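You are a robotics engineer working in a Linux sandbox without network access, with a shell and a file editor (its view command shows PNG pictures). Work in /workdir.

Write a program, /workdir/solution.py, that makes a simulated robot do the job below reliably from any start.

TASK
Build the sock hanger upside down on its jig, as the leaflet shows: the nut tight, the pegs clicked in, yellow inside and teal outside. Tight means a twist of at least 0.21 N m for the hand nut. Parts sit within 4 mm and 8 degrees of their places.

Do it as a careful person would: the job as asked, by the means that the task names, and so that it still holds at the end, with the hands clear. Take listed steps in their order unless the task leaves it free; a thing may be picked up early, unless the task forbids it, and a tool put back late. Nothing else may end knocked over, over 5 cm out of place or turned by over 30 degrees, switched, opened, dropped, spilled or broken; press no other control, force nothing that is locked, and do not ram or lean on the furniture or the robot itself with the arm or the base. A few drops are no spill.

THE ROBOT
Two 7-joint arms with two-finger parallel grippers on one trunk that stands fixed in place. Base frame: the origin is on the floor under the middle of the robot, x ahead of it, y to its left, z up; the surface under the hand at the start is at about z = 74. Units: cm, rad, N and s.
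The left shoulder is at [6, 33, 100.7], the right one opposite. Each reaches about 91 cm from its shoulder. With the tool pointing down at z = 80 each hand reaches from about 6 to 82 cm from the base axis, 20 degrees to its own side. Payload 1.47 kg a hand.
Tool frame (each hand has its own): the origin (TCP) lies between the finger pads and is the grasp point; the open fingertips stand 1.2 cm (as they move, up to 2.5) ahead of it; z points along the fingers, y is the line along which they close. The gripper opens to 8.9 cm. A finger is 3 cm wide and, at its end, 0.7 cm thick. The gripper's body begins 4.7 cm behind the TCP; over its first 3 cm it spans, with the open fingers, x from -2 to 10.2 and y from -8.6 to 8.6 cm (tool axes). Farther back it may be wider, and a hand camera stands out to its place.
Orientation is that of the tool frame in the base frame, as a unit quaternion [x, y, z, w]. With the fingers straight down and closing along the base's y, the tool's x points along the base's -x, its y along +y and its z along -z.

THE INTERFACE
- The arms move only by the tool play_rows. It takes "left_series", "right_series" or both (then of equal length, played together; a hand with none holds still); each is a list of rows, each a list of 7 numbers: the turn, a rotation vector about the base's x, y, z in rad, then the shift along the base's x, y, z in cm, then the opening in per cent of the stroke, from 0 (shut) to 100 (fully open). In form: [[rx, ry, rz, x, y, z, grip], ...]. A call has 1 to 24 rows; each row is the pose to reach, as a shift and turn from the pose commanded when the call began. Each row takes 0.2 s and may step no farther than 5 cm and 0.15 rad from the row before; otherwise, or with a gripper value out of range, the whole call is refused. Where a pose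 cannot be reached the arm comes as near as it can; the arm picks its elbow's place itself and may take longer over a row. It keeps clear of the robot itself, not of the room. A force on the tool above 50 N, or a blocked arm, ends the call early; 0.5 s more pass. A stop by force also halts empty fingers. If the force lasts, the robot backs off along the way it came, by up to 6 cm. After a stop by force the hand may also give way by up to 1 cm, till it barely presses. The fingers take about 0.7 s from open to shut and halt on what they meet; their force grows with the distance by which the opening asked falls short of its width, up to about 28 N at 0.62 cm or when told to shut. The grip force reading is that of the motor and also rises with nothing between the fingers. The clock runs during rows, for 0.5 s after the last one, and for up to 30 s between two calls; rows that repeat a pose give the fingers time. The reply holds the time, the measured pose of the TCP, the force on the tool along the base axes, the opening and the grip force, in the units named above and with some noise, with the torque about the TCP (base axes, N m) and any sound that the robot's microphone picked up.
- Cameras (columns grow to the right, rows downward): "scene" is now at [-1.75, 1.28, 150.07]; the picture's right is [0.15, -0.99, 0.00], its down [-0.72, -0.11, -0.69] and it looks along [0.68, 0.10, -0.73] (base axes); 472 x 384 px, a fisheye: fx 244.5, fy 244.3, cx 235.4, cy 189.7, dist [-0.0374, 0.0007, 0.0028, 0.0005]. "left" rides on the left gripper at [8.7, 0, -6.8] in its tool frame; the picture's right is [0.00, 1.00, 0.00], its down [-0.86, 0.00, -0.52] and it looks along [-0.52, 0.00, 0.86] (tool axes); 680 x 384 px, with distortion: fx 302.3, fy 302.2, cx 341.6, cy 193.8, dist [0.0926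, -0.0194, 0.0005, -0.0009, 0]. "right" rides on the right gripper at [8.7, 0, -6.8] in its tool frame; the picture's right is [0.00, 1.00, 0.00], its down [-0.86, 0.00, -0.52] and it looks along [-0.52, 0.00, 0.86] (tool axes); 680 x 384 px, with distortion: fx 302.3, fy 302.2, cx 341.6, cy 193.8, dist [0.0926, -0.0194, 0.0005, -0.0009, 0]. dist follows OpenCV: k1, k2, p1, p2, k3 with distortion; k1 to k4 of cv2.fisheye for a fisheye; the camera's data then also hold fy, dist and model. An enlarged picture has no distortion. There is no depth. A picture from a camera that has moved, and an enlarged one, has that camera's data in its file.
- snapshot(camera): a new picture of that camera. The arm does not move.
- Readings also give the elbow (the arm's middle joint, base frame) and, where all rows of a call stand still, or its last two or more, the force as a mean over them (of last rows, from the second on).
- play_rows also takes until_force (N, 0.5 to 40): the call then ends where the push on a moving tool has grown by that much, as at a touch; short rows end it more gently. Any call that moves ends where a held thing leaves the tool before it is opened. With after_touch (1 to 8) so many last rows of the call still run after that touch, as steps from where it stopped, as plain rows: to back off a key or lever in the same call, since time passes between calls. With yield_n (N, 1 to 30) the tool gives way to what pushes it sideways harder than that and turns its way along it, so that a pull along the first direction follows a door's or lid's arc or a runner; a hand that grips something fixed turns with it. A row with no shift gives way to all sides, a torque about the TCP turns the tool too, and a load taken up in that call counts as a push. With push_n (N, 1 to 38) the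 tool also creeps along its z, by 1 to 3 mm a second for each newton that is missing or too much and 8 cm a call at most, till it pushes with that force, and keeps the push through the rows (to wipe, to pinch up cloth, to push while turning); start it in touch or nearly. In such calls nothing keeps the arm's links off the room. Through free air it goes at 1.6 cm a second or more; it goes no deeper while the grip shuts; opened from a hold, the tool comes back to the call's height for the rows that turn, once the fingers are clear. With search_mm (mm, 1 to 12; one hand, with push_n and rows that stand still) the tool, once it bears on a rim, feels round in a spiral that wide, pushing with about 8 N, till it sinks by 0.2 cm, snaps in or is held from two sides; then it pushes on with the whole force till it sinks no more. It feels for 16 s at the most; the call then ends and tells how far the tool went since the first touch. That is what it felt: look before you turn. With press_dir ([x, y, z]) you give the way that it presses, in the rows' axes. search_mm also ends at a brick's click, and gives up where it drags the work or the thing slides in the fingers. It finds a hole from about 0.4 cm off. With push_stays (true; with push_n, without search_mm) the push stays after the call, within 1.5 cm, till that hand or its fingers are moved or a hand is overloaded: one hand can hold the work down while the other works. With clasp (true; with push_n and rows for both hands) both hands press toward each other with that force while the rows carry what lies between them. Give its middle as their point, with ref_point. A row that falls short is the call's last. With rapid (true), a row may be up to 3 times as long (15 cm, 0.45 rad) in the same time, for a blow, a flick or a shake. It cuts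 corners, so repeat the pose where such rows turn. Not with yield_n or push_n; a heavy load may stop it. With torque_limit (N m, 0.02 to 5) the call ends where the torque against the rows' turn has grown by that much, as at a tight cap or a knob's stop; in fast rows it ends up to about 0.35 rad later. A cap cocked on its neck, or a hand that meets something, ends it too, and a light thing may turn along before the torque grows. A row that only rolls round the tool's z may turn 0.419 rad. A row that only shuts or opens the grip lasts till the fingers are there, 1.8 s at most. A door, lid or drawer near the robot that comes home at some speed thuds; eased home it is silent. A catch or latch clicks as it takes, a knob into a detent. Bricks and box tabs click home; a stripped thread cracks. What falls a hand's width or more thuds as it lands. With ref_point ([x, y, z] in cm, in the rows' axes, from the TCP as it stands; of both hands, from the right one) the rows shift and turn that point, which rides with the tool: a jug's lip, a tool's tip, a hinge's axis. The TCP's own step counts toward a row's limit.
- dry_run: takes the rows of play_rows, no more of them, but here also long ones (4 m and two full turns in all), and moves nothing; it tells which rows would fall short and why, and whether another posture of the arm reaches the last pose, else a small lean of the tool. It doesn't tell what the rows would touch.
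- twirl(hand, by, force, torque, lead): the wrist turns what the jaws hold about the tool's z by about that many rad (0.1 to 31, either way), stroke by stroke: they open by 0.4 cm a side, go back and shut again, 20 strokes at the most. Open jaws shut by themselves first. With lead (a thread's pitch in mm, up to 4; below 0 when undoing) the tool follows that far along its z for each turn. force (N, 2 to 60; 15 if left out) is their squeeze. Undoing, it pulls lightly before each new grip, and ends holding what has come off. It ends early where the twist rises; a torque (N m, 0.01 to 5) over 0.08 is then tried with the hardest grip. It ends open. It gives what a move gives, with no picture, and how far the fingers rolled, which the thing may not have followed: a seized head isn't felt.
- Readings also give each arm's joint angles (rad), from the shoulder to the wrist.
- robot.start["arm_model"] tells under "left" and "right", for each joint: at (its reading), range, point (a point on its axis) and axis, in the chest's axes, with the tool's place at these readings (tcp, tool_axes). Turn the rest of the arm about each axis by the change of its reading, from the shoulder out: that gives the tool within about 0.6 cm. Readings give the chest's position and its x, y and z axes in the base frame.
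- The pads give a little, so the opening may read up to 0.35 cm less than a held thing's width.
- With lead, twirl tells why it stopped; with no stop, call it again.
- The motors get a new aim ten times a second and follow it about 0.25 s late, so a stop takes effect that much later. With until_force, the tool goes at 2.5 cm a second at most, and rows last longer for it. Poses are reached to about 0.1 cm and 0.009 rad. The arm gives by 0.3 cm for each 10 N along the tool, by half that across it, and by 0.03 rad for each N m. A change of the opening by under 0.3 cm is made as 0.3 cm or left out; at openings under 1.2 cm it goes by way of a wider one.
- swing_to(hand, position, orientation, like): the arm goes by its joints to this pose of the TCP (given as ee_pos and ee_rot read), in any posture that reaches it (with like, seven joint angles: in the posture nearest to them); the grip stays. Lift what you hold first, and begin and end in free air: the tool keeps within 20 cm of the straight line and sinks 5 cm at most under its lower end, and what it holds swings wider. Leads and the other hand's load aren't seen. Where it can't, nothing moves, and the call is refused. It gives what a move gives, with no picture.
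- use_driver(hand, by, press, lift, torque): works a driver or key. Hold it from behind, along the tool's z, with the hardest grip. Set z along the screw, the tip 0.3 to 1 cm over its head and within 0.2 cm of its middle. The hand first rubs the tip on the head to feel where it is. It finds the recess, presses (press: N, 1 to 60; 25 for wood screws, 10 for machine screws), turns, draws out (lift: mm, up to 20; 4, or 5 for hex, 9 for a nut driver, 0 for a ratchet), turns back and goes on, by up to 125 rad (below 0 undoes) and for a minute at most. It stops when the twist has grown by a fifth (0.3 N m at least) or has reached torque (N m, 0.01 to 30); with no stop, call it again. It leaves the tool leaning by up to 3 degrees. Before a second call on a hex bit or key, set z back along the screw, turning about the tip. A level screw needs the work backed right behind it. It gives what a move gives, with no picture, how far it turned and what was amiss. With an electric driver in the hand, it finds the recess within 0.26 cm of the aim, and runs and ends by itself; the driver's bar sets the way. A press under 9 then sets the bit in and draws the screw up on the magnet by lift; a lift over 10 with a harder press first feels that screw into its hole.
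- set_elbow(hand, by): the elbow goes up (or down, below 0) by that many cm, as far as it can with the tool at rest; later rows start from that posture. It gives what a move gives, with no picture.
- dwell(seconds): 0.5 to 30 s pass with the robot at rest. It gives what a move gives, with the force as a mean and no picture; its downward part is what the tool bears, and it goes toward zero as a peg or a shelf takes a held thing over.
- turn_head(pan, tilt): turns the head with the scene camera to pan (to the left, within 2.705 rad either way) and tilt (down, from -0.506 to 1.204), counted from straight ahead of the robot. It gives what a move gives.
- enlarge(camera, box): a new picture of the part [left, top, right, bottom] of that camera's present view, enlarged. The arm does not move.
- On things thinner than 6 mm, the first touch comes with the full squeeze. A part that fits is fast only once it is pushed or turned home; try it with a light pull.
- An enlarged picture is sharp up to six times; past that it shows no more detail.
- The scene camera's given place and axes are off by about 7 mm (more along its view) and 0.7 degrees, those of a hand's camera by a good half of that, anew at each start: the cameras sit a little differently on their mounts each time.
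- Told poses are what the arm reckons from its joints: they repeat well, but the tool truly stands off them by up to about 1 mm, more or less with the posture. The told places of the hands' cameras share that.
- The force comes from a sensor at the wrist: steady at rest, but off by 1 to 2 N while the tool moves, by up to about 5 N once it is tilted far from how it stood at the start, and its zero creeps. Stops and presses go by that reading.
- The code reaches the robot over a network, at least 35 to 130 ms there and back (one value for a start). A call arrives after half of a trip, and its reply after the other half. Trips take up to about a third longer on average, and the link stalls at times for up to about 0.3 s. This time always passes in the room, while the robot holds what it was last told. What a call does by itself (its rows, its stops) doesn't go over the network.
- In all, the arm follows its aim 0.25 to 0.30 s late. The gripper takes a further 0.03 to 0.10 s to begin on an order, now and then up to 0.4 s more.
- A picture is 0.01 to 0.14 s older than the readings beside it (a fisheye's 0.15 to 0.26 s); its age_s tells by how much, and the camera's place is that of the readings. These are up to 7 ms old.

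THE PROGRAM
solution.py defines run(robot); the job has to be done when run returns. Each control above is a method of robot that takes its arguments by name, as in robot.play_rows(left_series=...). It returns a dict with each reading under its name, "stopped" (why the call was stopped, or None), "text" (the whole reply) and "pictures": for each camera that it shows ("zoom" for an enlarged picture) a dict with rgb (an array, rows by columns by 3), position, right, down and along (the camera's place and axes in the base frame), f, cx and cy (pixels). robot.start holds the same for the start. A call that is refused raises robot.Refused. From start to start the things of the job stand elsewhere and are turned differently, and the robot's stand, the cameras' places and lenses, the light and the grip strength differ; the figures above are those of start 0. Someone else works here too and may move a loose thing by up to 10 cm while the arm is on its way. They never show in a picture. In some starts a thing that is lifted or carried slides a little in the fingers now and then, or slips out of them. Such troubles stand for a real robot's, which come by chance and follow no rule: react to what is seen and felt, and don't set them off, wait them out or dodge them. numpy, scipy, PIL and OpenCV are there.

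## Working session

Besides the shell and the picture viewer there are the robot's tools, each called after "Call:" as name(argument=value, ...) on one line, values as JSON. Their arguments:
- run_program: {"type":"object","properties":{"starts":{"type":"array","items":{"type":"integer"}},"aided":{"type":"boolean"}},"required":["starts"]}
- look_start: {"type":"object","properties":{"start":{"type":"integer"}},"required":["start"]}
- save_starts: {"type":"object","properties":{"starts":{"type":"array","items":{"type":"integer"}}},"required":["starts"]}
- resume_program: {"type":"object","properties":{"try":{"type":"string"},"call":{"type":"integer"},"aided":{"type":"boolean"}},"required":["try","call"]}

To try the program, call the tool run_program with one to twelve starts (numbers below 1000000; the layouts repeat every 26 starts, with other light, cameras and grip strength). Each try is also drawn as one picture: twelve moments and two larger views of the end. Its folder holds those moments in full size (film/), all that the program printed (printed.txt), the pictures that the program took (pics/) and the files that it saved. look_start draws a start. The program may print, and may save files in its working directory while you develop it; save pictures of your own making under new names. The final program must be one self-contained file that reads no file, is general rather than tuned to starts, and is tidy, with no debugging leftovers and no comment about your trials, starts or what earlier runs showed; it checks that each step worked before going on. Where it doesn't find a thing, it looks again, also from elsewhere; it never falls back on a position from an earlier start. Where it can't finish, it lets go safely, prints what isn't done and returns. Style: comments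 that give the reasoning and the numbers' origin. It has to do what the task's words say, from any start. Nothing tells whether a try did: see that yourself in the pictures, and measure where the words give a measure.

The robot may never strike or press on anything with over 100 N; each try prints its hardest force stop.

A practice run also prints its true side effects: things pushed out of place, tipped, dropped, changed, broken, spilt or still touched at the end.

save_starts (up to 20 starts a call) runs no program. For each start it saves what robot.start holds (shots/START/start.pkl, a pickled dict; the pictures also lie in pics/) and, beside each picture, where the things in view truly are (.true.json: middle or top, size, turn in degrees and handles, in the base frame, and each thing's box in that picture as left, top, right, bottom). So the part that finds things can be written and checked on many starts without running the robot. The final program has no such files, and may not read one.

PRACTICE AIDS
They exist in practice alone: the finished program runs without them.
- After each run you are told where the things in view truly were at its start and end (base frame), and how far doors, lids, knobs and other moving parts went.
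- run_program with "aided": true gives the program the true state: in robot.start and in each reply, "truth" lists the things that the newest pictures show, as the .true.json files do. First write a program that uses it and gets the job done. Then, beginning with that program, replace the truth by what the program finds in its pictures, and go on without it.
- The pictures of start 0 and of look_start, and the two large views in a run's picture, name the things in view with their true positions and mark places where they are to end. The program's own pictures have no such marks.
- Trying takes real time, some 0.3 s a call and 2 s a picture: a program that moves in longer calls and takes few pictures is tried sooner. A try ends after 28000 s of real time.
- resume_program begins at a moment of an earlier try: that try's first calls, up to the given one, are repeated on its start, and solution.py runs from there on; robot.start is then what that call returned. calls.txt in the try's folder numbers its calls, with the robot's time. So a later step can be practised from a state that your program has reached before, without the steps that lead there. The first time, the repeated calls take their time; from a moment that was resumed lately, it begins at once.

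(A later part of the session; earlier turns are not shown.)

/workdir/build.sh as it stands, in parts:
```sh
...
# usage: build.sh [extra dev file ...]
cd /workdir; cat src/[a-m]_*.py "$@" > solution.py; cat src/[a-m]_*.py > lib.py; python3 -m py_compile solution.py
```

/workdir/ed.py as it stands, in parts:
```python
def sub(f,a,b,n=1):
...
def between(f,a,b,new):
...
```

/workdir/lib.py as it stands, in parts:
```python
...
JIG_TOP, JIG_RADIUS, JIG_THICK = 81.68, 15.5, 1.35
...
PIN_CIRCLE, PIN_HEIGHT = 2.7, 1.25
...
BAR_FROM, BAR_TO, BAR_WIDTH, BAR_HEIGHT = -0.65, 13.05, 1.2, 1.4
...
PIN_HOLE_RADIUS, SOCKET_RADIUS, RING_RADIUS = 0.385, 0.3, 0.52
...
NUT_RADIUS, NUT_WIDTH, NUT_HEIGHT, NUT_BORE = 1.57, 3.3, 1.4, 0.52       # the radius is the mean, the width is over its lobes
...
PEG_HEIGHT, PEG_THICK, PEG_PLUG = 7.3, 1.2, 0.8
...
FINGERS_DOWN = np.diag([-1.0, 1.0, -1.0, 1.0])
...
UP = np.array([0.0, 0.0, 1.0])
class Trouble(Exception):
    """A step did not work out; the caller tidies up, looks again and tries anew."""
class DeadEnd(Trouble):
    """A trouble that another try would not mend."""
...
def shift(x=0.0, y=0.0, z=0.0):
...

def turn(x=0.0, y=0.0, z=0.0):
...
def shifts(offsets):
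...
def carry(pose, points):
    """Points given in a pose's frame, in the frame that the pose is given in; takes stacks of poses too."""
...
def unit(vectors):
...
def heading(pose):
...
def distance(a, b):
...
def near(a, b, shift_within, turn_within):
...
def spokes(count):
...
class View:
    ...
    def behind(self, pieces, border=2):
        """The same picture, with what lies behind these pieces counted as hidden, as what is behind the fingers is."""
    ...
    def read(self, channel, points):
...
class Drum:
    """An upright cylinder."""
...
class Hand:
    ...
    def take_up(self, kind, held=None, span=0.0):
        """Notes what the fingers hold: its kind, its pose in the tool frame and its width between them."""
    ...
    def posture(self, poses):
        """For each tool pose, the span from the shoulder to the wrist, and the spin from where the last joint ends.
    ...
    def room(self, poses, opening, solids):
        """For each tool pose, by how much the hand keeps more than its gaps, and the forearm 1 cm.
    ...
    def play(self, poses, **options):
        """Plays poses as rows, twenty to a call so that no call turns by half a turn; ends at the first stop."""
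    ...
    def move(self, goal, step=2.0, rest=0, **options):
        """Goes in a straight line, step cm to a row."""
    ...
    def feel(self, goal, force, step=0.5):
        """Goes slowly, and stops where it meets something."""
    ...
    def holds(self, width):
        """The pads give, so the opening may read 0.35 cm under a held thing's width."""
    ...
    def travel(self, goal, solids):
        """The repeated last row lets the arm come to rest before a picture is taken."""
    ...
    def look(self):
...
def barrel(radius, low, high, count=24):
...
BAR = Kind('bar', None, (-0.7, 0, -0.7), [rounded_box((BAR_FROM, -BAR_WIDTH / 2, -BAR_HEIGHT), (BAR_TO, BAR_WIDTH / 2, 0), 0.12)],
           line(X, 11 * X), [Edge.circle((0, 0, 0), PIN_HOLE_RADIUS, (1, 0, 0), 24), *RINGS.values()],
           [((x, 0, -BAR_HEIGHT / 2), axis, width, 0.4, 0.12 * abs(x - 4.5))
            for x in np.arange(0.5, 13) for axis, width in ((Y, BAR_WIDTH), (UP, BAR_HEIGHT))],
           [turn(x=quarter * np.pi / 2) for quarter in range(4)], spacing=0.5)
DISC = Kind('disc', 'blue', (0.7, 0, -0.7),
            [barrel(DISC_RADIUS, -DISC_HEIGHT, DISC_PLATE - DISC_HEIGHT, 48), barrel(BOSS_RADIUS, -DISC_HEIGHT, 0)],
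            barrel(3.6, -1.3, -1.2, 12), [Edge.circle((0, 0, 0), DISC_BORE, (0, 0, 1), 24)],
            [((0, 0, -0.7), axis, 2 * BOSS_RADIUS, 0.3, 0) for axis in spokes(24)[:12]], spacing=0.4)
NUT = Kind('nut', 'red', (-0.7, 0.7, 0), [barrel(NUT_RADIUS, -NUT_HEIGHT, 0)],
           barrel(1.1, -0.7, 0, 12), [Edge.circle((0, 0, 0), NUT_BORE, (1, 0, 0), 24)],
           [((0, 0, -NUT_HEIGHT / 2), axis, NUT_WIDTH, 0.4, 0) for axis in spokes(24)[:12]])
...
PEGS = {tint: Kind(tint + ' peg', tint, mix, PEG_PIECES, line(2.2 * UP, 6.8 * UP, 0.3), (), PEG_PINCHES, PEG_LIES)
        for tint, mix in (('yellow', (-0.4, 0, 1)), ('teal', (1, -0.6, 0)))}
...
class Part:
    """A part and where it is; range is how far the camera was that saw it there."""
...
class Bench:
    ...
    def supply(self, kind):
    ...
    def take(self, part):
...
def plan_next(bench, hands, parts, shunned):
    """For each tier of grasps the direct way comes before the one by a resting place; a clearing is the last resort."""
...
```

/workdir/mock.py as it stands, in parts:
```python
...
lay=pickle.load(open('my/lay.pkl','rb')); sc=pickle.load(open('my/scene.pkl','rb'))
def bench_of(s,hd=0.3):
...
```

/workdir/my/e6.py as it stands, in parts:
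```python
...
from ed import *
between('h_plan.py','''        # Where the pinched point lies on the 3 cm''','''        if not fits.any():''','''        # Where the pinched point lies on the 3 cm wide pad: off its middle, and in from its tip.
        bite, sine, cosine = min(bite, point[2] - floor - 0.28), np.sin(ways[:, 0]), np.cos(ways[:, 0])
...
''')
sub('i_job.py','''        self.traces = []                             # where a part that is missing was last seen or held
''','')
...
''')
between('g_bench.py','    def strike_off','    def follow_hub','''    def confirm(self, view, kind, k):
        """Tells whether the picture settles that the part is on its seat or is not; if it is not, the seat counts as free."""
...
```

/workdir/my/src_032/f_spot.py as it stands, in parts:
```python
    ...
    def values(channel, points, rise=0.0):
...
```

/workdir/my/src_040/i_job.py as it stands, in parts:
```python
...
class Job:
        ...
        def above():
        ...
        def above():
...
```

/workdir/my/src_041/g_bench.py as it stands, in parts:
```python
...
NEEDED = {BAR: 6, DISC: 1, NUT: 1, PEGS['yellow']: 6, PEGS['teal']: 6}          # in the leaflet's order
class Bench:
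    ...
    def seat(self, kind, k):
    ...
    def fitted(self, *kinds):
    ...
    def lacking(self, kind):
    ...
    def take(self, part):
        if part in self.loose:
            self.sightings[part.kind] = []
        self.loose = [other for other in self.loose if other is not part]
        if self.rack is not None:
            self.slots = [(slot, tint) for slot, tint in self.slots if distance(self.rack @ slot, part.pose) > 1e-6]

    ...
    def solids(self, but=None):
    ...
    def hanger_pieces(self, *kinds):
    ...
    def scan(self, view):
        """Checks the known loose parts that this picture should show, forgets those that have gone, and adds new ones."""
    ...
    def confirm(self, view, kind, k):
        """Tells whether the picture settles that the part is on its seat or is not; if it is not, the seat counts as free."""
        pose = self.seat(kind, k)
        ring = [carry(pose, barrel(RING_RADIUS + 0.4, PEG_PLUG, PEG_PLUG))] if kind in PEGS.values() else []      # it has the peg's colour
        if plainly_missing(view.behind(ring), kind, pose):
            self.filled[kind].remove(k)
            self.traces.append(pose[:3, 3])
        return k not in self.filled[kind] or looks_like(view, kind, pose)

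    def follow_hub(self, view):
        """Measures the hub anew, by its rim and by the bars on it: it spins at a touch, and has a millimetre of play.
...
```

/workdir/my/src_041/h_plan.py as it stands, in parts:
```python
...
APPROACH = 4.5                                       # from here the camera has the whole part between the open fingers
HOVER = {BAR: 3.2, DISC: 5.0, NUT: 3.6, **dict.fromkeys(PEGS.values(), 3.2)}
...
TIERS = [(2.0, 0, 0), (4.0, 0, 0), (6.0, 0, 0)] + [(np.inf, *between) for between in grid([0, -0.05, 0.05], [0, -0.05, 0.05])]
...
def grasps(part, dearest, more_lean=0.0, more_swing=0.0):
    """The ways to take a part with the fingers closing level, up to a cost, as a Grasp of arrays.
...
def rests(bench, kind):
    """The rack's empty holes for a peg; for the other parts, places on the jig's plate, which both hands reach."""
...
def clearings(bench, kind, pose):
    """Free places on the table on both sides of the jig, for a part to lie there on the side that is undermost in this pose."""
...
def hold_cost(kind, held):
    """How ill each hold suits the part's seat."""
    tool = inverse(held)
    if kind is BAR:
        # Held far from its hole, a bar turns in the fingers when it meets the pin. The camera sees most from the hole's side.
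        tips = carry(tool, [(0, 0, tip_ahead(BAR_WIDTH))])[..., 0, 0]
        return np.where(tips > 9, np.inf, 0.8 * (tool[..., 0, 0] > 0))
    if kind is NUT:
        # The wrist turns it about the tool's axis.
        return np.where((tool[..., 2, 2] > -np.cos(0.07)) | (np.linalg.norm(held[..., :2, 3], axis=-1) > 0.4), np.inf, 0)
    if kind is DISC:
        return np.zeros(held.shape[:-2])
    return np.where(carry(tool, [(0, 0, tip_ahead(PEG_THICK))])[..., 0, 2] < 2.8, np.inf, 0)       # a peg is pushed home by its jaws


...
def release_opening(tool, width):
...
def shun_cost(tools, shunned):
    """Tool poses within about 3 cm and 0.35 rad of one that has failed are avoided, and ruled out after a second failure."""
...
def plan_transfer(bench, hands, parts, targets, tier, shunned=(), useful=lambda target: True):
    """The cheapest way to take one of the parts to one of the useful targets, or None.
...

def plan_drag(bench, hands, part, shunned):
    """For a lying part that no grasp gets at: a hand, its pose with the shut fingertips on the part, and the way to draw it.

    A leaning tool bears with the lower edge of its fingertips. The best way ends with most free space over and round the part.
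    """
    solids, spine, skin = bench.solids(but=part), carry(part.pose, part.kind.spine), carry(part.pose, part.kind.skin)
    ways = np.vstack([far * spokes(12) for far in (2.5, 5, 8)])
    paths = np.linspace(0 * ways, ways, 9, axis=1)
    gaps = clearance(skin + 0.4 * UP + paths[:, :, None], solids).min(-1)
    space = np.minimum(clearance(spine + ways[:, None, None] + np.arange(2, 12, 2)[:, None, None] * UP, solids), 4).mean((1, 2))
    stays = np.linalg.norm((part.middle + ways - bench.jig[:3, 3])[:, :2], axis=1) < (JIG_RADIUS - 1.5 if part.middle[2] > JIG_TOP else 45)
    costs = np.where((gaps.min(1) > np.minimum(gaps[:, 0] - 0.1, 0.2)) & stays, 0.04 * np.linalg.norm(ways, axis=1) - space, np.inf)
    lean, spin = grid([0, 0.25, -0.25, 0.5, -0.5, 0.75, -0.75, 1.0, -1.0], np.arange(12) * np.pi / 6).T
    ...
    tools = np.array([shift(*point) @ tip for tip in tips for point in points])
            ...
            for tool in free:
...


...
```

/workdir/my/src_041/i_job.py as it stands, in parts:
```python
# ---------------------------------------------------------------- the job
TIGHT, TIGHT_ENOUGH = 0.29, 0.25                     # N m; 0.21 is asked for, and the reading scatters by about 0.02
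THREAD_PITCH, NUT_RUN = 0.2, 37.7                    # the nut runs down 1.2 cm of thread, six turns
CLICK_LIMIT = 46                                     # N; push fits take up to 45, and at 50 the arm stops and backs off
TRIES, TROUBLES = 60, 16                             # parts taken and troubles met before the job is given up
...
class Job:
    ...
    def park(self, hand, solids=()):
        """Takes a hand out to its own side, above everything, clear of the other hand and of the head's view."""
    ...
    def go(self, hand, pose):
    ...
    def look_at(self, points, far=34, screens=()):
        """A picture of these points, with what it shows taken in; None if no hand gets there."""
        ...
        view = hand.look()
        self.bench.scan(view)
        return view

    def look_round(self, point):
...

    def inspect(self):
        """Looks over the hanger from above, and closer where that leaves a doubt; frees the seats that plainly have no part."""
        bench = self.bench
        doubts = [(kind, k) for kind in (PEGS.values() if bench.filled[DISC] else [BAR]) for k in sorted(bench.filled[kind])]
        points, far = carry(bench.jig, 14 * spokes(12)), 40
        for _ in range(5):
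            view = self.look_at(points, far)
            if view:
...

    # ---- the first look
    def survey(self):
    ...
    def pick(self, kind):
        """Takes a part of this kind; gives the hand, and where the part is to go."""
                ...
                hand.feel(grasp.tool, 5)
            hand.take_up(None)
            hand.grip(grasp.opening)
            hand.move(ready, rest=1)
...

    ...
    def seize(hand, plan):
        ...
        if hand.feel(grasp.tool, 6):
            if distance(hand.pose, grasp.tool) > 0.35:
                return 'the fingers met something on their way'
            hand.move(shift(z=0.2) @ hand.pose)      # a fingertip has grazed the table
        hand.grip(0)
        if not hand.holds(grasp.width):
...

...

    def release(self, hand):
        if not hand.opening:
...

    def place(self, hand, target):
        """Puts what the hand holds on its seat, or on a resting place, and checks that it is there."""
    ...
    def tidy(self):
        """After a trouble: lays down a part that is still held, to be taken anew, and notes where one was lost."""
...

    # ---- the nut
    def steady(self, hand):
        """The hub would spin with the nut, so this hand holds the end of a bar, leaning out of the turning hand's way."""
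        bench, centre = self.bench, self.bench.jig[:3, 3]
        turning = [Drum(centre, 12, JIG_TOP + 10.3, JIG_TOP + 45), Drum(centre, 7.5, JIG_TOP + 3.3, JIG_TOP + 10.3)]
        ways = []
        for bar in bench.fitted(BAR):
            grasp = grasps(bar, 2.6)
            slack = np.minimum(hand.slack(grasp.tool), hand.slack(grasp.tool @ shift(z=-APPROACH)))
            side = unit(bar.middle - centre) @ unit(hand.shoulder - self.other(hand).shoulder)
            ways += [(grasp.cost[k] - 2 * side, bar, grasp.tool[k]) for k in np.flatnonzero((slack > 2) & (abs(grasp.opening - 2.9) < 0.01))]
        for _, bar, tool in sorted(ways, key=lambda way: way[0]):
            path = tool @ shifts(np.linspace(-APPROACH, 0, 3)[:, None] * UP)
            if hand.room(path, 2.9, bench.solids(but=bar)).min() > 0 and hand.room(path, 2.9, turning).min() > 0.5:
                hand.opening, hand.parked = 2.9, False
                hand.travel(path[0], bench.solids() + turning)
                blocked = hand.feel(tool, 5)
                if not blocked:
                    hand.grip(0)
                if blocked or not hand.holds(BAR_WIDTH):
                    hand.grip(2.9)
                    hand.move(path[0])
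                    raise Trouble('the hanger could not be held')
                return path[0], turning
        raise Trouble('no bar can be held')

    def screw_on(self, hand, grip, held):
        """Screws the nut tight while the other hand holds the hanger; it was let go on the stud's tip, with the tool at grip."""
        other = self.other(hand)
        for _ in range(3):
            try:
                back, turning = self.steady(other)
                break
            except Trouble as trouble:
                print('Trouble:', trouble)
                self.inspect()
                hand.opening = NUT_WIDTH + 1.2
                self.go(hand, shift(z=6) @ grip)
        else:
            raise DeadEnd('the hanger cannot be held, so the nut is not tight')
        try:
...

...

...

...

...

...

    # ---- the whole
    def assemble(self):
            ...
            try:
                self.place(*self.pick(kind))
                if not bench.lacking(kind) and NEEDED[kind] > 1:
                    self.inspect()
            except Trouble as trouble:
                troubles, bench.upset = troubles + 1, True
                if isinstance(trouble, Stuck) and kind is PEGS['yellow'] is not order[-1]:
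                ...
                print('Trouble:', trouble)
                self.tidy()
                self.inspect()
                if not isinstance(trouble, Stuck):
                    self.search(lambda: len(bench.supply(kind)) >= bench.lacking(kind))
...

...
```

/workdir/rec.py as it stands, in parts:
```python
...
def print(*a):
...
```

```bash
cd /workdir && cat > my/e1.py <<'EOF'
import sys; sys.path.insert(0,'/workdir')
from ed import *
J='i_job.py'
# ---- inspect
between(J,'    def inspect(self):','    # ---- the first look','''    def inspect(self, step):
        """Looks over the hanger from above, and closer where that leaves a doubt; frees the seats that plainly have no part.

        Till the step of the pegs it is the bars that may have come off; after that the nut holds them.
        """
        bench, kinds = self.bench, PEGS.values() if step in PEGS.values() else [BAR]
        if bench.filled[DISC]:                       # all six went under it, and on a tilted hub some may only have seemed to be off
            bench.filled[BAR], bench.loose = set(range(6)), [part for part in bench.loose if part.kind is not BAR]
        doubts = [(kind, k) for kind in kinds for k in sorted(bench.filled[kind])]
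        points, far = carry(bench.jig, 14 * spokes(12)), 40
        for _ in range(5):
            view = self.look_at(points, far)
            if view:
                bench.follow_hub(view)
                doubts = [doubt for doubt in doubts if not bench.confirm(view, *doubt)]
            print(' inspect', view is not None, [(kind.name, k) for kind, k in doubts], sorted(bench.filled[BAR]), round(np.degrees(heading(bench.hub)), 1), np.degrees(bench.swing).round(1))  # DEBUG
            if not doubts:
                break
            doubts = doubts[1:] + doubts[:1]
            points, far = carry(bench.seat(*doubts[0]), doubts[0][0].face), 26
        if bench.filled[DISC] and bench.lacking(BAR):
            bench.upset = True
            self.look_at(carry(bench.jig, 14 * spokes(12)), 34)          # for where that bar lies now

''')
sub('g_bench.py','''        ring = [carry(pose, barrel(RING_RADIUS + 0.4, PEG_PLUG, PEG_PLUG))] if kind in PEGS.values() else []      # it has the peg's colour
''','''        ring = [carry(pose, barrel(RING_RADIUS + 0.4, PEG_PLUG, PEG_PLUG))] if kind in PEGS.values() else []      # it has the peg's colour
        view = view.behind(self.hanger_pieces(DISC, NUT)) if kind is BAR else view
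''')
sub('g_bench.py','''        self.loose = [other for other in self.loose if other is not part]
''','''        self.loose = [other for other in self.loose if other is not part]
        self.filled[part.kind] -= {k for k in self.filled[part.kind] if distance(self.seat(part.kind, k), part.pose) < 1e-6}
''')
# ---- lifting the disc
sub(J,'''        bench = self.bench
        for attempt in range(6):
''','''        bench = self.bench
        if kind is DISC and bench.filled[DISC]:
            return plan_lift(bench, self.hands, self.shunned)
        for attempt in range(6):
''')
sub('h_plan.py','''def plan_drag(''','''def plan_lift(bench, hands, shunned):
    """The way to take the disc off again, straight up and clear of the stud, and to lay it aside."""
    disc, = bench.fitted(DISC)
    for targets in (rests(bench, DISC), clearings(bench, DISC, disc.pose)):
        plan = plan_transfer(bench, hands, [disc], targets, TIERS[0], shunned)
        if plan:
            return plan._replace(way_out=[shift(z=HOVER[DISC]) @ plan.grasp.tool])
    raise DeadEnd('the disc cannot be taken off to get at a bar')


def plan_drag(''')
sub(J,'''            if distance(hand.pose, grasp.tool) > 0.35:
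                return 'the fingers met something on their way'
            hand.move(shift(z=0.2) @ hand.pose)      # a fingertip has grazed the table
''','''            # A fingertip may graze the table, or the disc's plate where a bar under it rides on a pin.
            if distance(hand.pose, grasp.tool) > (PIN_HEIGHT if plan.part.kind is DISC else 0.35):
                return 'the fingers met something on their way'
            hand.move(shift(z=0.2) @ hand.pose)
''')
sub(J,'''            try:
                self.place(*self.pick(kind))
                if not bench.lacking(kind) and NEEDED[kind] > 1:
                    self.inspect()
''','''            if kind is BAR and bench.filled[DISC]:
                kind = DISC                          # it has to come off again first
            try:
                self.place(*self.pick(kind))
                if not bench.lacking(kind) and NEEDED[kind] > 1:
                    self.inspect(kind)
''')
sub(J,'''                self.tidy()
                self.inspect()
''','''                self.tidy()
                self.inspect(kind)
''')
# ---- the nut
between(J,'    # ---- the nut\n','    # ---- the whole','''    # ---- the nut
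    def steady(self, hand):
        """The hub would spin with the nut, so this hand holds the end of a bar, leaning out of the turning hand's way."""
        bench, centre = self.bench, self.bench.jig[:3, 3]
        turning = [Drum(centre, 12, JIG_TOP + 10.3, JIG_TOP + 45), Drum(centre, 7.5, JIG_TOP + 3.3, JIG_TOP + 10.3)]
        ways = []
        for bar in bench.fitted(BAR):
            grasp = grasps(bar, 2.6)
            slack = np.minimum(hand.slack(grasp.tool), hand.slack(grasp.tool @ shift(z=-APPROACH)))
            costs = grasp.cost + shun_cost(grasp.tool, self.shunned) - 2 * unit(bar.middle - centre) @ unit(hand.shoulder - self.other(hand).shoulder)
            ways += [(costs[k], bar, grasp.tool[k]) for k in np.flatnonzero((slack > 2) & (abs(grasp.opening - 2.9) < 0.01))]
        for _, bar, tool in sorted(ways, key=lambda way: way[0]):
            path = tool @ shifts(np.linspace(-APPROACH, 0, 3)[:, None] * UP)
            if hand.room(path, 2.9, bench.solids(but=bar)).min() > 0 and hand.room(path, 2.9, turning).min() > 0.5:
                hand.opening, hand.parked = 2.9, False
                hand.travel(path[0], bench.solids() + turning)
                blocked = hand.feel(tool, 5)
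                if not blocked:
                    hand.grip(0)
                if blocked or not hand.holds(BAR_WIDTH):
                    self.shunned.append(tool)
                    hand.grip(2.9)
                    hand.move(path[0])
                    raise Trouble('the hanger could not be held')
                return path[0], turning
        raise Trouble('no bar can be held')

    @contextlib.contextmanager
    def at_nut(self, hand, grip, held):
        """For as long as this lasts, the other hand holds the hanger and this one is round the nut, with the tool at grip."""
        other = self.other(hand)
        for _ in range(4):
            if not near(hand.pose, shift(z=6) @ grip, 1, 0.1):
                hand.opening = NUT_WIDTH + 2.4
                self.go(hand, shift(z=6) @ grip)
            try:
                back, turning = self.steady(other)
                break
            except Trouble as trouble:
                print('Trouble:', trouble)
                self.park(other, [Drum(grip[:3, 3], 12, JIG_TOP + 10.3, JIG_TOP + 45)])
                hand.grip(NUT_WIDTH + 2.4)
                hand.feel(grip, 6)
                hand.grip(0)                         # this sets a hub that has tilted back into the jig
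                self.release(hand, NUT_WIDTH + 2.4)
                self.inspect(NUT)
        else:
            raise DeadEnd('the hanger cannot be held, so the nut cannot be turned')
        try:
            hand.move(grip, step=1.0)
            hand.take_up(NUT, held, NUT_WIDTH)
            yield Wrench(hand)
        except Trouble:
            self.bench.filled[NUT].clear()
            raise
        finally:
            other.grip(2.9)
            other.move(back)
            self.park(other, turning)

    def screw_on(self, hand, grip, held):
        """Screws the nut tight, which was let go on the stud's tip with the tool at grip.

        The jerk with which the thread takes hold may have thrown a bar off its pin; then the nut comes off again.
        """
        with self.at_nut(hand, grip, held) as wrench:
            wrench.tighten()
            grip = shift(*hand.pose[:3, 3] - grip[:3, 3]) @ grip
            self.release(hand)
        self.inspect(NUT)
        if self.bench.lacking(BAR):
            with self.at_nut(hand, grip, held) as wrench:
                wrench.take_off(NUT_RUN, 'a bar has left its pin')

''')
s=open('src/i_job.py').read()
head='''

# ---------------------------------------------------------------- turning the nut
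TIGHT, TIGHT_ENOUGH = 0.29, 0.25                     # N m; 0.21 is asked for, and the reading scatters by about 0.02
THREAD_PITCH, NUT_RUN = 0.2, 37.7                    # the nut runs down 1.2 cm of thread, six turns
FIRST_SPIN, LAST_SPIN = 5.4, 0.9                     # between these the last joint turns freely


class Wrench:
    """A hand that turns the nut stroke by stroke, following the thread."""

    def __init__(self, hand):
        self.hand = hand
        self.axis = shift(*(hand.pose @ hand.held)[:2, 3], hand.pose[2, 3])

    def roll(self, to, step, lead, **options):
        """Rolls the tool to a spin, going down by lead for each turn; gives how far it turned."""
        hand, start = self.hand, self.hand.posture(self.hand.pose)[1]
        angles = np.linspace(0, start - to, int(np.ceil(abs(start - to) / step)) + 1)[1:]
        hand.play([hand.pose @ shift(z=lead * angle / (2 * np.pi)) @ turn(z=angle) for angle in angles], **options)
        angle = start - hand.posture(hand.pose)[1]
        self.axis[2, 3] -= lead * angle / (2 * np.pi)
        return angle

    def regrip(self, spin):
        """Takes the nut anew at this spin, upright over the stud; gives the torque's zero."""
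        hand = self.hand
        hand.grip(NUT_WIDTH + 1.0)
        self.roll(spin, 0.39, 0)
        hand.move(self.axis @ turn(z=heading(hand.pose @ FINGERS_DOWN)) @ FINGERS_DOWN)
        zero = hand.twist
        hand.grip(0)
        if not hand.holds(NUT_WIDTH - 0.1):
            raise Trouble('the nut is not on the stud')
        return zero

    def twist_to(self, torque):
        """The seated nut takes about 1.5 N m for each rad, but the pads may roll over a lobe before they bite again.

        Gives the highest twist; gives up if the nut turns on without that rise.
        """
        hand, zero, peak = self.hand, self.regrip(FIRST_SPIN), 0.0
        for step in range(40):
            hand.play([hand.pose @ turn(z=np.clip((torque + 0.02 - peak) / 1.5, 0.035, 0.08))] * 3)
            peak = max(peak, hand.twist - zero)
            print(' twist', hand.twist - zero, zero, round(hand.posture(hand.pose)[1], 3), hand.reply.get('heard'))  # DEBUG
            if peak >= torque or step > 4 and peak < 0.06:
                break
        return peak

    def tighten(self):
        """Runs the nut down and tightens it by the wrist's torque reading; one that binds early, or never, comes off again."""
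        hand, turned = self.hand, 0.0
        for _ in range(20):
            # A stop takes effect 0.3 s late, so the last turns are slow.
            self.regrip(FIRST_SPIN)
            turned += self.roll(LAST_SPIN, 0.39 if turned < NUT_RUN - 11 else 0.14, THREAD_PITCH, torque_limit=0.08)
            print(' stroke %.1f z %.2f' % (turned, hand.pose[2, 3]), hand.force, hand.reply[hand.side + '_ft_torque'], hand.width, round(hand.joints[6], 2), (hand.reply['stopped'] or '')[28:70])  # DEBUG
            seated = turned > NUT_RUN - 8
            twist = self.twist_to(TIGHT if seated else 0.15) if hand.reply['stopped'] else 0.0
            if seated and twist >= TIGHT_ENOUGH:
                hand.grip(NUT_WIDTH + 1.2)
                return
            if not seated and twist >= 0.15:
                break
        self.take_off(min(turned, NUT_RUN), 'the nut did not run down the thread')

    def take_off(self, turned, why):
        """Undoes these rad and a turn more, till the nut follows a light pull; the job goes on from there as from a trouble."""
        hand = self.hand
        for _ in range(4):
            turned += 2 * np.pi
            while turned > 0:
                self.regrip(LAST_SPIN)
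                turned += min(self.roll(FIRST_SPIN, 0.39, THREAD_PITCH * (turned > 2 * np.pi)), -1.0)
            start, turned = hand.pose, 0.0
            if not hand.feel(shift(z=HOVER[NUT]) @ start, 2):
                raise Trouble(why)
            print(' nut stuck %.2f' % hand.above(start))  # DEBUG
            hand.move(start, step=0.3)
        hand.grip(NUT_WIDTH + 1.2)
        hand.take_up(None)
        hand.move(shift(z=6) @ hand.pose)
        raise DeadEnd('the nut is stuck on the stud')
'''
a=s.index('TIGHT, TIGHT_ENOUGH'); b=s.index('CLICK_LIMIT =')
s=s[:a]+s[b:]
open('src/i_job.py','w').write(head+s)
between(J,'    def release(self, hand):','        hand.take_up(None)\n        if tips_over','''    def release(self, hand, opening=None):
        if not hand.opening:
            hand.grip(opening or release_opening(hand.pose, hand.span))
''')
sub(J,'''        if kind is NUT:
            self.screw_on(hand, grip, held)
            view = hand.look()
            bench.follow_hub(view)
''','''        if kind is NUT:
            return self.screw_on(hand, grip, held)
''')
sub(J,'''            bench.scan(view)
            return
        bench.filled''','''            return bench.scan(view)
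        bench.filled''')
EOF
python3 my/e1.py && ./build.sh && grep -n "def place" -A26 src/i_job.py; cat mock.py | head -80
```

```text
507:    def place(self, hand, target):
508-        """Puts what the hand holds on its seat, or on a resting place, and checks that it is there."""
509-        bench, kind = self.bench, hand.kind
510-        target = self.put(hand, target)
511-        grip, held = hand.pose, hand.held
512-        self.release(hand)
513-        view = hand.look()
514-        if target.seat is None:
515-            bench.lay(Part(kind, target.pose))
516-            bench.traces.append(target.pose[:3, 3])
517-            return bench.scan(view)
518-        bench.filled[kind].add(target.seat)
519-        hand.correct_height(view, bench.follow_hub(view))
520-        if kind is NUT:
521-            return self.screw_on(hand, grip, held)
522-        print(' after', looks_like(view, kind, bench.seat(kind, target.seat)), bench.hub[:2, 3].round(2), round(np.degrees(heading(bench.hub)), 1), 'sag %.2f' % hand.sag, 'swing', np.degrees(bench.swing).round(1))  # DEBUG
523-        if not looks_like(view, kind, bench.seat(kind, target.seat)):
524-            view = self.look_at(carry(bench.seat(kind, target.seat), kind.face), 26)
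525-            if view:
526-                bench.follow_hub(view)
527-                bench.confirm(view, kind, target.seat)
528-        if target.seat not in bench.filled[kind]:
529-            raise Trouble(f'the {kind.name} did not stay on')
530-
531-    def tidy(self):
532-        """After a trouble: lays down a part that is still held, to be taken anew, and notes where one was lost."""
533-        bench = self.bench
from dev import *
import types,time,sys
lay=pickle.load(open('my/lay.pkl','rb')); sc=pickle.load(open('my/scene.pkl','rb'))
def bench_of(s,hd=0.3):
    st=pickle.load(open(f'shots/{s}/start.pkl','rb')); rb=types.SimpleNamespace(start=st)
    hub,lf=sc[s]; hub=np.r_[hub[:2]-[.3,0],JIG_TOP]; B=Bench(hub,lf); B.hub=B.hub@turn(z=hd); B.slots=[]; pegs=[]
    for t in lay[s][1]:
        c=np.array(t['centre']); p=shift(*c)@turn(z=np.radians(t['yaw']))
        if 'arm' in t['name']: B.loose.append(Part(BAR,p@shift(-6.2,0,.7)))
        elif 'disc' in t['name']: B.loose.append(Part(DISC,p@shift(z=.8)))
        elif 'nut' in t['name']: B.loose.append(Part(NUT,p@shift(z=.7)))
        elif 'peg' in t['name']: pegs.append((p@shift(z=-3.6),t['name'].split()[0]))
    best=None
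    for f in (0,np.pi):
        for sl,n in rack_slots():
            if n!=pegs[0][1]: continue
            R=pegs[0][0]@turn(z=f)@inverse(sl)
            e=sum(min(distance(R@q,p) for q,m in rack_slots() if m==k) for p,k in pegs)
            if best is None or e<best[0]: best=e,R
    B.rack=best[1]; B.rack[2,3]=PEG_IN_RACK; B.slots=rack_slots(); B.rack_lost=False
    return [Hand(rb,'left'),Hand(rb,'right')],B
if __name__=='__main__':
  for s in map(int,sys.argv[1:]):
    hands,B=bench_of(s,0.3+s); o=[]; t0=time.time()
    for kind in NEEDED:
        while B.lacking(kind) and B.supply(kind):
            t=time.time()
            P=plan_next(B,hands,B.supply(kind),())
            if P is None: o.append(f'!!{kind.name}x{len(B.supply(kind))}'); break
            B.take(P.part); g=P.grasp; P.hand.pose=shift(z=6)@P.target.pose@inverse(g.held)
            for h in hands: h.parked=h is not P.hand
            lean=np.arccos(min(1,-g.tool[2,2])); sw=np.linalg.norm(turn_between(g.tool@g.held,P.part.pose)); aside=np.linalg.norm((P.way_out[1]-g.tool)[:2,3])
            x=inverse(g.held)@[0,0,2.5,1]
            o.append(kind.name[0]+P.hand.side[0].upper()+(f'l{lean:.2f}' if lean>.01 else '')+(f's{sw:.1f}' if sw>.01 else '')+(f'a{aside:.0f}' if aside>.01 else '')+('X' if abs(g.held[1,1])<.5 and 'peg' in kind.name else '')+('>rest' if P.target.seat is None else '*' if 'peg' in kind.name and abs(np.sin(heading(P.target.pose)-heading(B.hub)-P.target.seat*np.pi/3))>.1 else '')+(f'({time.time()-t:.0f}s)' if time.time()-t>3 else ''))
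            if P.target.seat is None: B.loose.append(Part(kind,P.target.pose))
            else: B.filled[kind].add(P.target.seat)
    print(s,' '.join(o),'%.0fs'%(time.time()-t0),flush=True)
```

```bash
cd /workdir && cat > my/e2.py <<'EOF'
import sys; sys.path.insert(0,'/workdir')
from ed import *
J='i_job.py'
sub(J,"            return bench.scan(view)\n","            bench.scan(view)\n            return\n")
sub(J,"            return self.screw_on(hand, grip, held)\n","            self.screw_on(hand, grip, held)\n            return\n")
sub(J,"grip = shift(*hand.pose[:3, 3] - grip[:3, 3]) @ grip","grip = shift(z=hand.above(grip)) @ grip")
EOF
python3 my/e2.py; ./build.sh; python3 my/nd.py 042 043 044 | cut -c1-210; tail -5 runs/043_start212/calls.txt | cut -c1-200; head -3 runs/043_start212/calls.txt | cut -c1-200
cat > my/t1.py <<'EOF'
import sys,time; sys.path.insert(0,'/workdir/my'); sys.path.insert(0,'/workdir')
from mock import *
for s in range(26):
    hands,B=bench_of(s,0.3+s); B.loose=[]; B.filled[BAR]={0,1,2,4,5}; B.filled[DISC]={0}
    B.loose.append(Part(BAR,B.seat(BAR,3)@shift(1.8,0,0.9)@turn(y=0.1)))
    for h in hands: h.parked=True
    t=time.time()
    try:
        P=plan_lift(B,hands,[]); B.take(P.part); B.lay(Part(DISC,P.target.pose))
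        Q=plan_next(B,hands,B.supply(BAR),())
        print(s,P.hand.side,'%.2f'%P.grasp.cost,(P.target.pose[:3,3]-B.jig[:3,3]).round(1),B.filled[DISC],Q and (Q.hand.side,Q.target.seat,round(Q.grasp.cost,1)),'%.1fs'%(time.time()-t))
    except Trouble as e: print(s,e)
EOF
python3 my/t1.py
```

```text
044_start212 16 12 z 88.69 w 3.2 3.2 F [0.0, -0.2, 0.5] nut ([45.9, -1.1, 88.9], -85.0, 1) None disc 47.0 None row 12
044_start212 26 12 z 88.04 w 3.2 3.2 F [0.5, 0.0, 0.6] nut ([45.9, -1.1, 88.9], -85.0, 1) None disc 47.0 None row 11
044_start212 36 12 z 88.06 w 3.24 3.24 F [0.2, -0.4, 0.8] nut ([45.9, -1.1, 88.9], -85.0, 1) None disc 47.0 None row 11
044_start212 46 12 z 88.06 w 3.24 3.24 F [-0.1, -0.4, 0.2] nut ([45.9, -1.1, 88.9], -85.0, 1) None disc 47.0 None row 11
044_start212 56 12 z 88.04 w 3.24 3.24 F [-0.1, -0.3, 0.5] nut ([45.9, -1.1, 88.9], -85.0, 1) None disc 47.0 None row 11
044_start212 66 12 z 88.05 w 3.28 3.24 F [0.3, -0.3, 0.3] nut ([45.9, -1.1, 88.9], -85.0, 1) None disc 47.0 None row 9 
044_start212 76 12 z 88.06 w 3.24 3.24 F [-0.1, -0.4, 0.5] nut ([45.9, -1.1, 88.9], -85.0, 1) None disc 47.0 None row 11
044_start212 86 12 z 88.08 w 3.24 3.24 F [0.2, -0.4, 0.5] nut ([45.9, -1.1, 88.9], -85.0, 1) None disc 47.0 None row 9 
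044_start212 96 12 z 88.08 w 3.24 3.24 F [0.0, -0.6, 0.2] nut ([45.9, -1.1, 88.9], -85.0, 1) None disc 47.0 None row 11
044_start212 106 12 z 88.06 w 3.24 3.24 F [0.2, -0.6, 0.2] nut ([45.9, -1.1, 88.9], -85.0, 1) None disc 47.0 None row 10
044_start212 116 12 z 88.04 w 3.2 3.2 F [0.5, -0.3, 0.6] nut ([45.9, -1.1, 88.9], -85.0, 1) None disc 47.0 None row 12
044_start212 126 12 z 88.05 w 3.2 3.2 F [-0.4, -1.1, 0.2] nut ([45.9, -1.1, 88.9], -85.0, 1) None disc 47.0 None row 9 
044_start212 136 12 z 88.08 w 3.2 3.2 F [0.2, -0.3, 0.6] nut ([45.9, -1.1, 88.9], -85.0, 1) None disc 47.0 None row 12
044_start212 146 12 z 88.09 w 3.2 3.2 F [0.2, -0.3, 0.5] nut ([45.9, -1.1, 88.9], -85.0, 1) None disc 47.0 None row 11
317 513.5 s play_rows
318 514.9 s play_rows
319 518.0 s play_rows
320 519.6 s play_rows
321 520.8 s play_rows
1 4.6 s play_rows
2 6.0 s set_elbow
3 10.4 s play_rows
0 left 0.00 [7.7 8.3 1.6] set() ('right', 3, np.float64(0.0)) 0.2s
1 left 0.00 [8.1 7.9 1.6] set() ('right', 3, np.float64(0.0)) 0.2s
2 left 0.00 [-2.3 11.1  1.6] set() ('right', 3, np.float64(0.4)) 0.1s
3 right 0.00 [  1.8 -11.2   1.6] set() ('left', 3, np.float64(0.0)) 0.2s
4 left 0.00 [9.1 6.7 1.6] set() ('left', 3, np.float64(0.3)) 0.2s
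5 left 0.00 [-0.7 11.3  1.6] set() ('left', 3, np.float64(0.3)) 0.2s
6 left 0.00 [-9.7 -5.8  1.6] set() ('left', 3, np.float64(0.3)) 0.2s
7 right 0.00 [ -0.3 -11.3   1.6] set() ('right', 3, np.float64(0.3)) 0.2s
8 right 0.00 [ -0.9 -11.3   1.6] set() ('right', 3, np.float64(0.3)) 0.2s
9 left 0.00 [ -1.4 -11.2   1.6] set() ('left', 3, np.float64(0.0)) 0.1s
10 right 0.00 [ 8.7 -7.2  1.6] set() ('left', 3, np.float64(0.0)) 0.2s
11 left 0.00 [ 2.5 11.   1.6] set() ('left', 3, np.float64(0.3)) 0.2s
12 left 0.00 [ 3.  10.9  1.6] set() ('left', 3, np.float64(0.0)) 0.2s
13 left 0.00 [ 3.5 10.7  1.6] set() ('right', 3, np.float64(0.0)) 0.1s
14 right 0.00 [ 7.2 -8.7  1.6] set() ('right', 3, np.float64(0.3)) 0.2s
15 left 0.00 [ 4.5 10.4  1.6] set() ('right', 3, np.float64(0.0)) 0.2s
16 left 0.00 [ 5.  10.1  1.6] set() ('left', 3, np.float64(0.3)) 0.2s
17 right 0.00 [ 5.9 -9.7  1.6] set() ('left', 3, np.float64(0.0)) 0.2s
18 left 0.00 [5.9 9.6 1.6] set() ('left', 3, np.float64(0.0)) 0.1s
19 right 0.00 [  4.9 -10.2   1.6] set() ('right', 3, np.float64(0.0)) 0.2s
20 right 0.00 [  4.4 -10.4   1.6] set() ('right', 3, np.float64(0.3)) 0.2s
21 right 0.00 [  3.9 -10.6   1.6] set() ('right', 3, np.float64(0.3)) 0.1s
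22 left 0.00 [7.6 8.4 1.6] set() ('left', 3, np.float64(0.3)) 0.2s
23 right 0.00 [  2.9 -10.9   1.6] set() ('left', 3, np.float64(0.0)) 0.2s
24 left 0.00 [8.4 7.6 1.6] set() ('left', 3, np.float64(0.0)) 0.1s
25 left 0.00 [8.7 7.2 1.6] set() ('right', 3, np.float64(0.0)) 0.2s
```

```bash
cd /workdir && python3 my/g218.py; sed -n 1,94p src/c_hand.py; cat my/sp.py; tail -30 runs/043_start212/dbg.txt | cut -c1-220
```

```text
459 [41.907 -8.701 74.6  ] [-0.99  0.11 -0.  ] rack [ 41.099 -19.019] -113.02954125752548 0 [[36.3, -10.0], [50.9, -16.2], [31.3, -21.8], [45.9, -28.0]] [45.969  3.986 81.68 ]
None 0.6531665325164795
# ---------------------------------------------------------------- what the hand must keep clear of
def beyond(over):
    """The gap to a solid from how far points lie beyond its faces; as in all solids' gap, each point is a column."""
    return np.sqrt(np.square(np.maximum(over, 0)).sum(0)) + np.minimum(over.max(0), 0)


class Box:
    def __init__(self, pose, low, high):
        self.pose = pose @ shift(*np.add(low, high) / 2)
        self.half = np.subtract(high, low) / 2
        self.middle, self.extent = self.pose[:3, 3], abs(self.pose[:3, :3]) @ self.half

    def gap(self, points):
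        return beyond(abs(self.pose[:3, :3].T @ (points - self.middle[:, None])) - self.half[:, None])


class Easel(Box):
    """The leaflet: a box with its front cut back along the printed face."""

    def __init__(self, pose):
        super().__init__(pose, (0, -LEAFLET_WIDTH / 2, 0), (LEAFLET_DEPTH, LEAFLET_WIDTH / 2, LEAFLET_HEIGHT))
        self.foot, self.normal = pose[:3, 3], pose[:3, :3] @ unit(np.array([-LEAFLET_HEIGHT, 0, LEAFLET_SETBACK]))

    def gap(self, points):
        """It topples at a touch and its place is known less well than the jig's, so it counts 0.5 cm larger."""
        return np.maximum(super().gap(points), self.normal @ (points - self.foot[:, None])) - 0.5


class Drum:
    """An upright cylinder."""

    def __init__(self, centre, radius, low, high):
        self.middle, self.extent = np.array([centre[0], centre[1], (low + high) / 2]), np.array([radius, radius, (high - low) / 2])

    def gap(self, points):
        x, y, z = points - self.middle[:, None]
        return beyond(np.array([np.sqrt(x * x + y * y) - self.extent[0], abs(z) - self.extent[2]]))


def clearance(points, solids, most=5.0):
    """For each point, the gap to the nearest solid, or to the table, which fingertips may come 0.15 cm nearer to."""
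    columns = points.reshape(-1, 3).T.copy()
    gap = np.minimum(columns[2] - TABLE + 0.15, most)
    middles, extents = np.reshape([(solid.middle, solid.extent + most + 0.5) for solid in solids], (-1, 2, 3)).swapaxes(0, 1)
    for k in np.flatnonzero(((middles - extents < columns.max(1)) & (middles + extents > columns.min(1))).all(1)):
        close = np.flatnonzero((abs(columns - middles[k, :, None]) < extents[k, :, None]).all(0))
        gap[close] = np.minimum(gap[close], solids[k].gap(columns[:, close]))
    return gap.reshape(points.shape[:-1])


def tip_ahead(opening):
    """How far the fingertips stand ahead of the TCP: they swing on links 5.47 cm long, farthest out at 1.8 cm open."""
    return 2.52 - 5.47 + np.sqrt(5.47 ** 2 - (opening / 2 - 0.9) ** 2)


@functools.lru_cache(maxsize=None)
def hand_points(opening):
    """Points on the hand's skin in the tool frame, from its side views, and the gap that each has to keep."""
    side, tip = opening / 2, tip_ahead(opening)
    knuckle, elbow = (side + 1.75, tip - 4.6), (5.3 + 0.38 * opening, -4.1 - 0.035 * opening ** 2)
    finger = np.vstack([grid(np.linspace(-1.5, 1.5, 5), [side + 0.1, side + 0.78], [tip, tip - 1, tip - 2.5, tip - 4]),
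                        grid([-0.9, 0, 0.9], [side + 1.35], [tip - 1, tip - 2.2, tip - 3.4])])
    link = np.vstack([line((x, *start), (x, *end)) for x in (-0.9, 0.9)
                      for start, end in ((knuckle, elbow), (elbow, (5.1, -9.0)))])
    body = [grid([-half, 0, half] if z > -5 else [-half, half], np.linspace(-5.15, 5.15, 8), [z])
            for z, half in ((-4.7, 2.1), (-6.2, 2.3), (-8, 2.6), (-10, 2.9), (-12.5, 3.3), (-15.5, 3.75))]
    body += [grid([-1.5, 0, 1.5], [-5.15, 5.15], [-6.2, -8, -10, -12.5, -15.5]),
             grid([-5.5, -4.3], [-1.6, 0, 1.6], [-8, -10, -12])]                       # the box on the hand's back
    body += [line((start[0], y, start[1]), (end[0], y, end[1]), 1.3) for y in (-1.3, 0, 1.3)
             for start, end in (((7.3, -7.4), (9.5, -6.2)), ((9.5, -6.2), (11, -8.8)), ((3.6, -11.5), (7.3, -8.8)))]  # camera
    body += [radius * spokes(12) + [0, 0, z] for radius, z in ((5.4, -17), (6, -21), (7, -25), (7, -30))]   # wrist
    parts = [finger, finger * [1, -1, 1], link, link * [1, -1, 1], np.vstack(body)]
    return np.vstack(parts), np.concatenate([np.full(len(part), gap) for part, gap in zip(parts, (0.22, 0.22, 0.35, 0.35, 0.45))])


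def finger_pieces(opening):
    """What the hand's camera sees of the fingers, as convex pieces in the tool frame, a little enlarged."""
    side, tip = opening / 2, tip_ahead(opening)
    pieces = [grid([-1.55, 1.55], [side - 0.08, side + 0.85], [tip + 0.1, tip - 5.0]),
              grid([-1.1, 1.1], [side, side + 1.45], [tip - 0.8, tip - 5.0]),
              np.vstack([grid([-1.2, 1.2], [side + 0.3, side + 2.4], [tip - 3.4]), grid([-1.2, 1.2], [side + 1.5, 5.9 + 0.38 * opening], [-5.5])])]
    return pieces + [piece * [1, -1, 1] for piece in pieces]


# A wide open finger's outline: the pad's tip and far side, the finger's tip and back, and its rib; y counts from the pad.
FINGER_EDGES = [Edge.straight(np.multiply(start, [1, side, 1]), np.multiply(end, [1, side, 1]), np.multiply(outward, [1, side, 1]), (0.5, 0.5, 0.5), 0.12)
                .moved(shift(y=side * (STROKE - 0.01) / 2)) for side in (-1, 1) for start, end, outward in (
                    ((1.1, 0, 1.03), (-1.1, 0, 1.03), (0, 0, 1)), ((-1.45, 0, 0.5), (-1.45, 0, -2.2), (-1, 0, 0)),
                    ((1.5, 0.3, 1.02), (1.5, 0.6, 1.02), (0, 0, 1)), ((1.5, 0.76, 0.7), (1.5, 0.76, -0.6), (0, 1, 0)),
                    ((0.9, 1.3, -1.3), (0.9, 1.3, -2.3), (0, 1, 0)))]


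# ---------------------------------------------------------------- a hand
class Hand:
"""offline: can stray pegs at random places be fetched?  usage: sp.py N seed"""
import sys,time; sys.path.insert(0,'/workdir')
from mock import *
T=PEGS['teal']
def case(i):
    rng=np.random.default_rng(i); s=int(rng.integers(26)); hands,B=bench_of(s,np.radians(30+rng.normal()*3)); hands=hands[::-1]
    B.loose=[]; B.slots=[]
    for k in NEEDED: B.filled[k]=set(range(NEEDED[k]))
    B.filled[T].remove(int(rng.integers(6)))
    for h in hands: h.pose=h.pose_at([33,h.sign,105,0,0,3.0]); h.parked=True
    a,c=B.rack[:2,3],B.jig[:2,3]
    while 1:
        xy=a+(c-a)*rng.uniform(-0.1,0.8)+rng.normal(size=2)*5; lie=T.lies[0] if rng.random()<.8 else T.lies[2]
        lv=[TABLE,TABLE,TABLE+1.5,JIG_TOP][rng.integers(4)]
        p=Part(T,T.resting(xy,turn(z=rng.uniform(0,6.3))@lie,lv)); r=np.linalg.norm(xy-c)
        if clearance(carry(p.pose,T.skin)+0.05*UP,B.solids()).min()<0.02: continue
        if lv==TABLE and (r<12 or abs(xy[1]-c[1])<9 and r<13.5): continue
        if lv==JIG_TOP and r>14.5: continue
        if lv==TABLE+1.5 and (abs(carry(inverse(B.rack),[p.middle])[0][:2])>np.array(RACK_SIZE[:2])/2-0.7).any(): continue
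        B.loose=[p]; return s,hands,B,p,lv
def solve_case(hands,B,p):
    o=''
    for n in range(4):
        P=plan_next(B,hands,[p],())
        if P: return o+('S' if P.target.seat is not None else 'R' if P.target.cost<7 else 'C'),P
        D=plan_drag(B,hands,p,[])
        if not D: return o+'-',None
        o+='d'; p=Part(T,shift(*D[2])@p.pose); B.loose=[p]
    return o+'-',None
if __name__=='__main__':
    res={}
    for i in (range(int(sys.argv[1]),int(sys.argv[2])) if sys.argv[1].isdigit() else map(int,sys.argv[2:])):
        s,hands,B,p,lv=case(i); t=time.time(); o,P=solve_case(hands,B,p); res.setdefault((lv,o),[]).append(i)
        if '-' in o or time.time()-t>40: print(i,'lay',s,lv,o,(p.middle-B.jig[:3,3])[:2].round(1),p.pose[:2,2].round(1),'jig',B.jig[:2,3].round(),'%.0fs'%(time.time()-t),flush=True)
    print({k:len(v) for k,v in sorted(res.items())})
 hold [-0.02 -0.   -0.01] [-0.001  0.025 -0.   ] [1. 1.] True 3.16
 hold2 -0.03 [1. 1.]
c 4 off 0.04 h 0.06 [ 0.06 -0.22  0.14] ([46.0, -1.1, 87.1], -11.0, 0) -> ([46.0, -1.0, 86.6], -7.0, 0) ([46.0, -1.1, 83.9], 50.0, 0) None
c 5 off 0.06 h 0.18 [ 0.15 -0.33  0.12] ([46.1, -1.1, 87.1], -83.0, 0) -> ([46.1, -1.0, 86.6], -84.0, 0) ([46.1, -1.0, 83.9], 51.0, 0) None
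 hold [-0.03 -0.   -0.  ] [-0.     0.021 -0.   ] [1. 1.] True 3.24
 hold2 -0.04 [1. 1.]
c 6 off 0.07 h 0.25 [ 0.22 -0.3   0.07] ([45.9, -0.9, 87.2], -161.0, 0) -> ([46.0, -1.0, 86.6], -158.0, 0) ([46.0, -1.0, 83.9], 51.0, 0) None
c 7 off 0.08 h 0.16 [ 0.31 -0.55  0.18] ([46.0, -1.0, 87.2], 126.0, 1) -> ([46.0, -1.0, 86.6], 127.0, 0) ([46.0, -1.0, 83.9], 52.0, 0) None
 hold [-0.09 -0.   -0.03] [ 0.002  0.026 -0.   ] [1. 1.] True 3.24
 hold2 -0.13 [1. 1.]
c 8 off 0.09 h 0.15 [ 0.06 -0.2   0.11] ([46.1, -0.9, 87.2], 56.0, 0) -> ([46.0, -0.9, 86.6], 58.0, 0) ([46.0, -0.9, 83.9], 51.0, 0) None
c 9 off 0.10 h 0.12 [ 0.29 -0.51  0.01] ([46.1, -0.9, 87.1], -19.0, 0) -> ([46.0, -0.9, 86.6], -18.0, 0) ([46.0, -1.0, 83.9], 52.0, 0) None
 hold [-0.17 -0.   -0.02] [ 0.001  0.034 -0.   ] [1. 1.] True 3.32
 hold2 -0.20 [1. 1.]
c 10 off 0.11 h 0.12 [ 0.18 -0.36 -0.26] ([46.0, -1.1, 87.1], -95.0, 1) -> ([46.0, -0.9, 86.6], -95.0, 0) ([45.9, -0.9, 83.9], 43.0, 0) None
c 11 off 0.12 h 0.30 [ 0.26 -0.33 -0.2 ] ([45.9, -1.0, 87.6], -117.0, 1) -> ([46.1, -1.0, 86.6], -116.0, 0) ([46.0, -0.9, 83.9], 90.0, 0) None
 hold [-0.1  -0.   -0.06] [ 0.002  0.047 -0.   ] [1. 1.] True 3.16
 hold2 -0.14 [1. 1.]
c 12 off 0.13 h 0.23 [ 0.12 -0.16 -0.05] ([46.1, -1.0, 87.4], 172.0, 2) -> ([46.1, -1.0, 86.6], 169.0, 0) ([46.1, -1.0, 83.9], 92.0, 0) None
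c 13 off 0.14 h 0.12 [ 0.25 -0.49  0.12] ([45.9, -1.1, 87.0], 99.0, 1) -> ([46.0, -1.1, 86.6], 99.0, 0) ([46.0, -1.0, 83.9], 94.0, 0) None
 hold [-0.01 -0.   -0.03] [-0.001  0.025 -0.   ] [1. 1.] True 3.16
 hold2 -0.04 [1. 1.]
c 14 off 0.15 h 0.29 [ 0.32 -0.49  0.02] ([46.1, -0.9, 87.3], 28.0, 0) -> ([46.1, -1.0, 86.6], 27.0, 0) ([46.1, -0.9, 83.9], 96.0, 0) None
c 15 off 0.17 h 0.08 [ 0.13 -0.29  0.16] ([45.9, -1.1, 87.0], -44.0, 0) -> ([46.0, -1.0, 86.6], -46.0, 0) ([45.9, -1.0, 83.9], 97.0, 0) None
 hold [ 0.02 -0.   -0.04] [0.001 0.026 0.   ] [0.97 1.  ] True 3.16
 hold2 -0.03 [0.97 1.  ]
c 16 off 0.18 h 0.24 [ 0.09 -0.47  0.2 ] ([45.9, -1.1, 87.3], -117.0, 0) -> ([46.1, -1.0, 86.6], -118.0, 0) ([46.1, -1.0, 83.9], 99.0, 0) None
c 17 off 0.19 h 0.28 [ 0.02 -0.45 -0.04] ([45.9, -1.2, 87.3], 171.0, 0) -> ([38.3, 9.3, 82.7], -106.0, 168) ([46.0, -1.0, 83.9], 102.0, 0) None
! lost 17
! cycles 17
```

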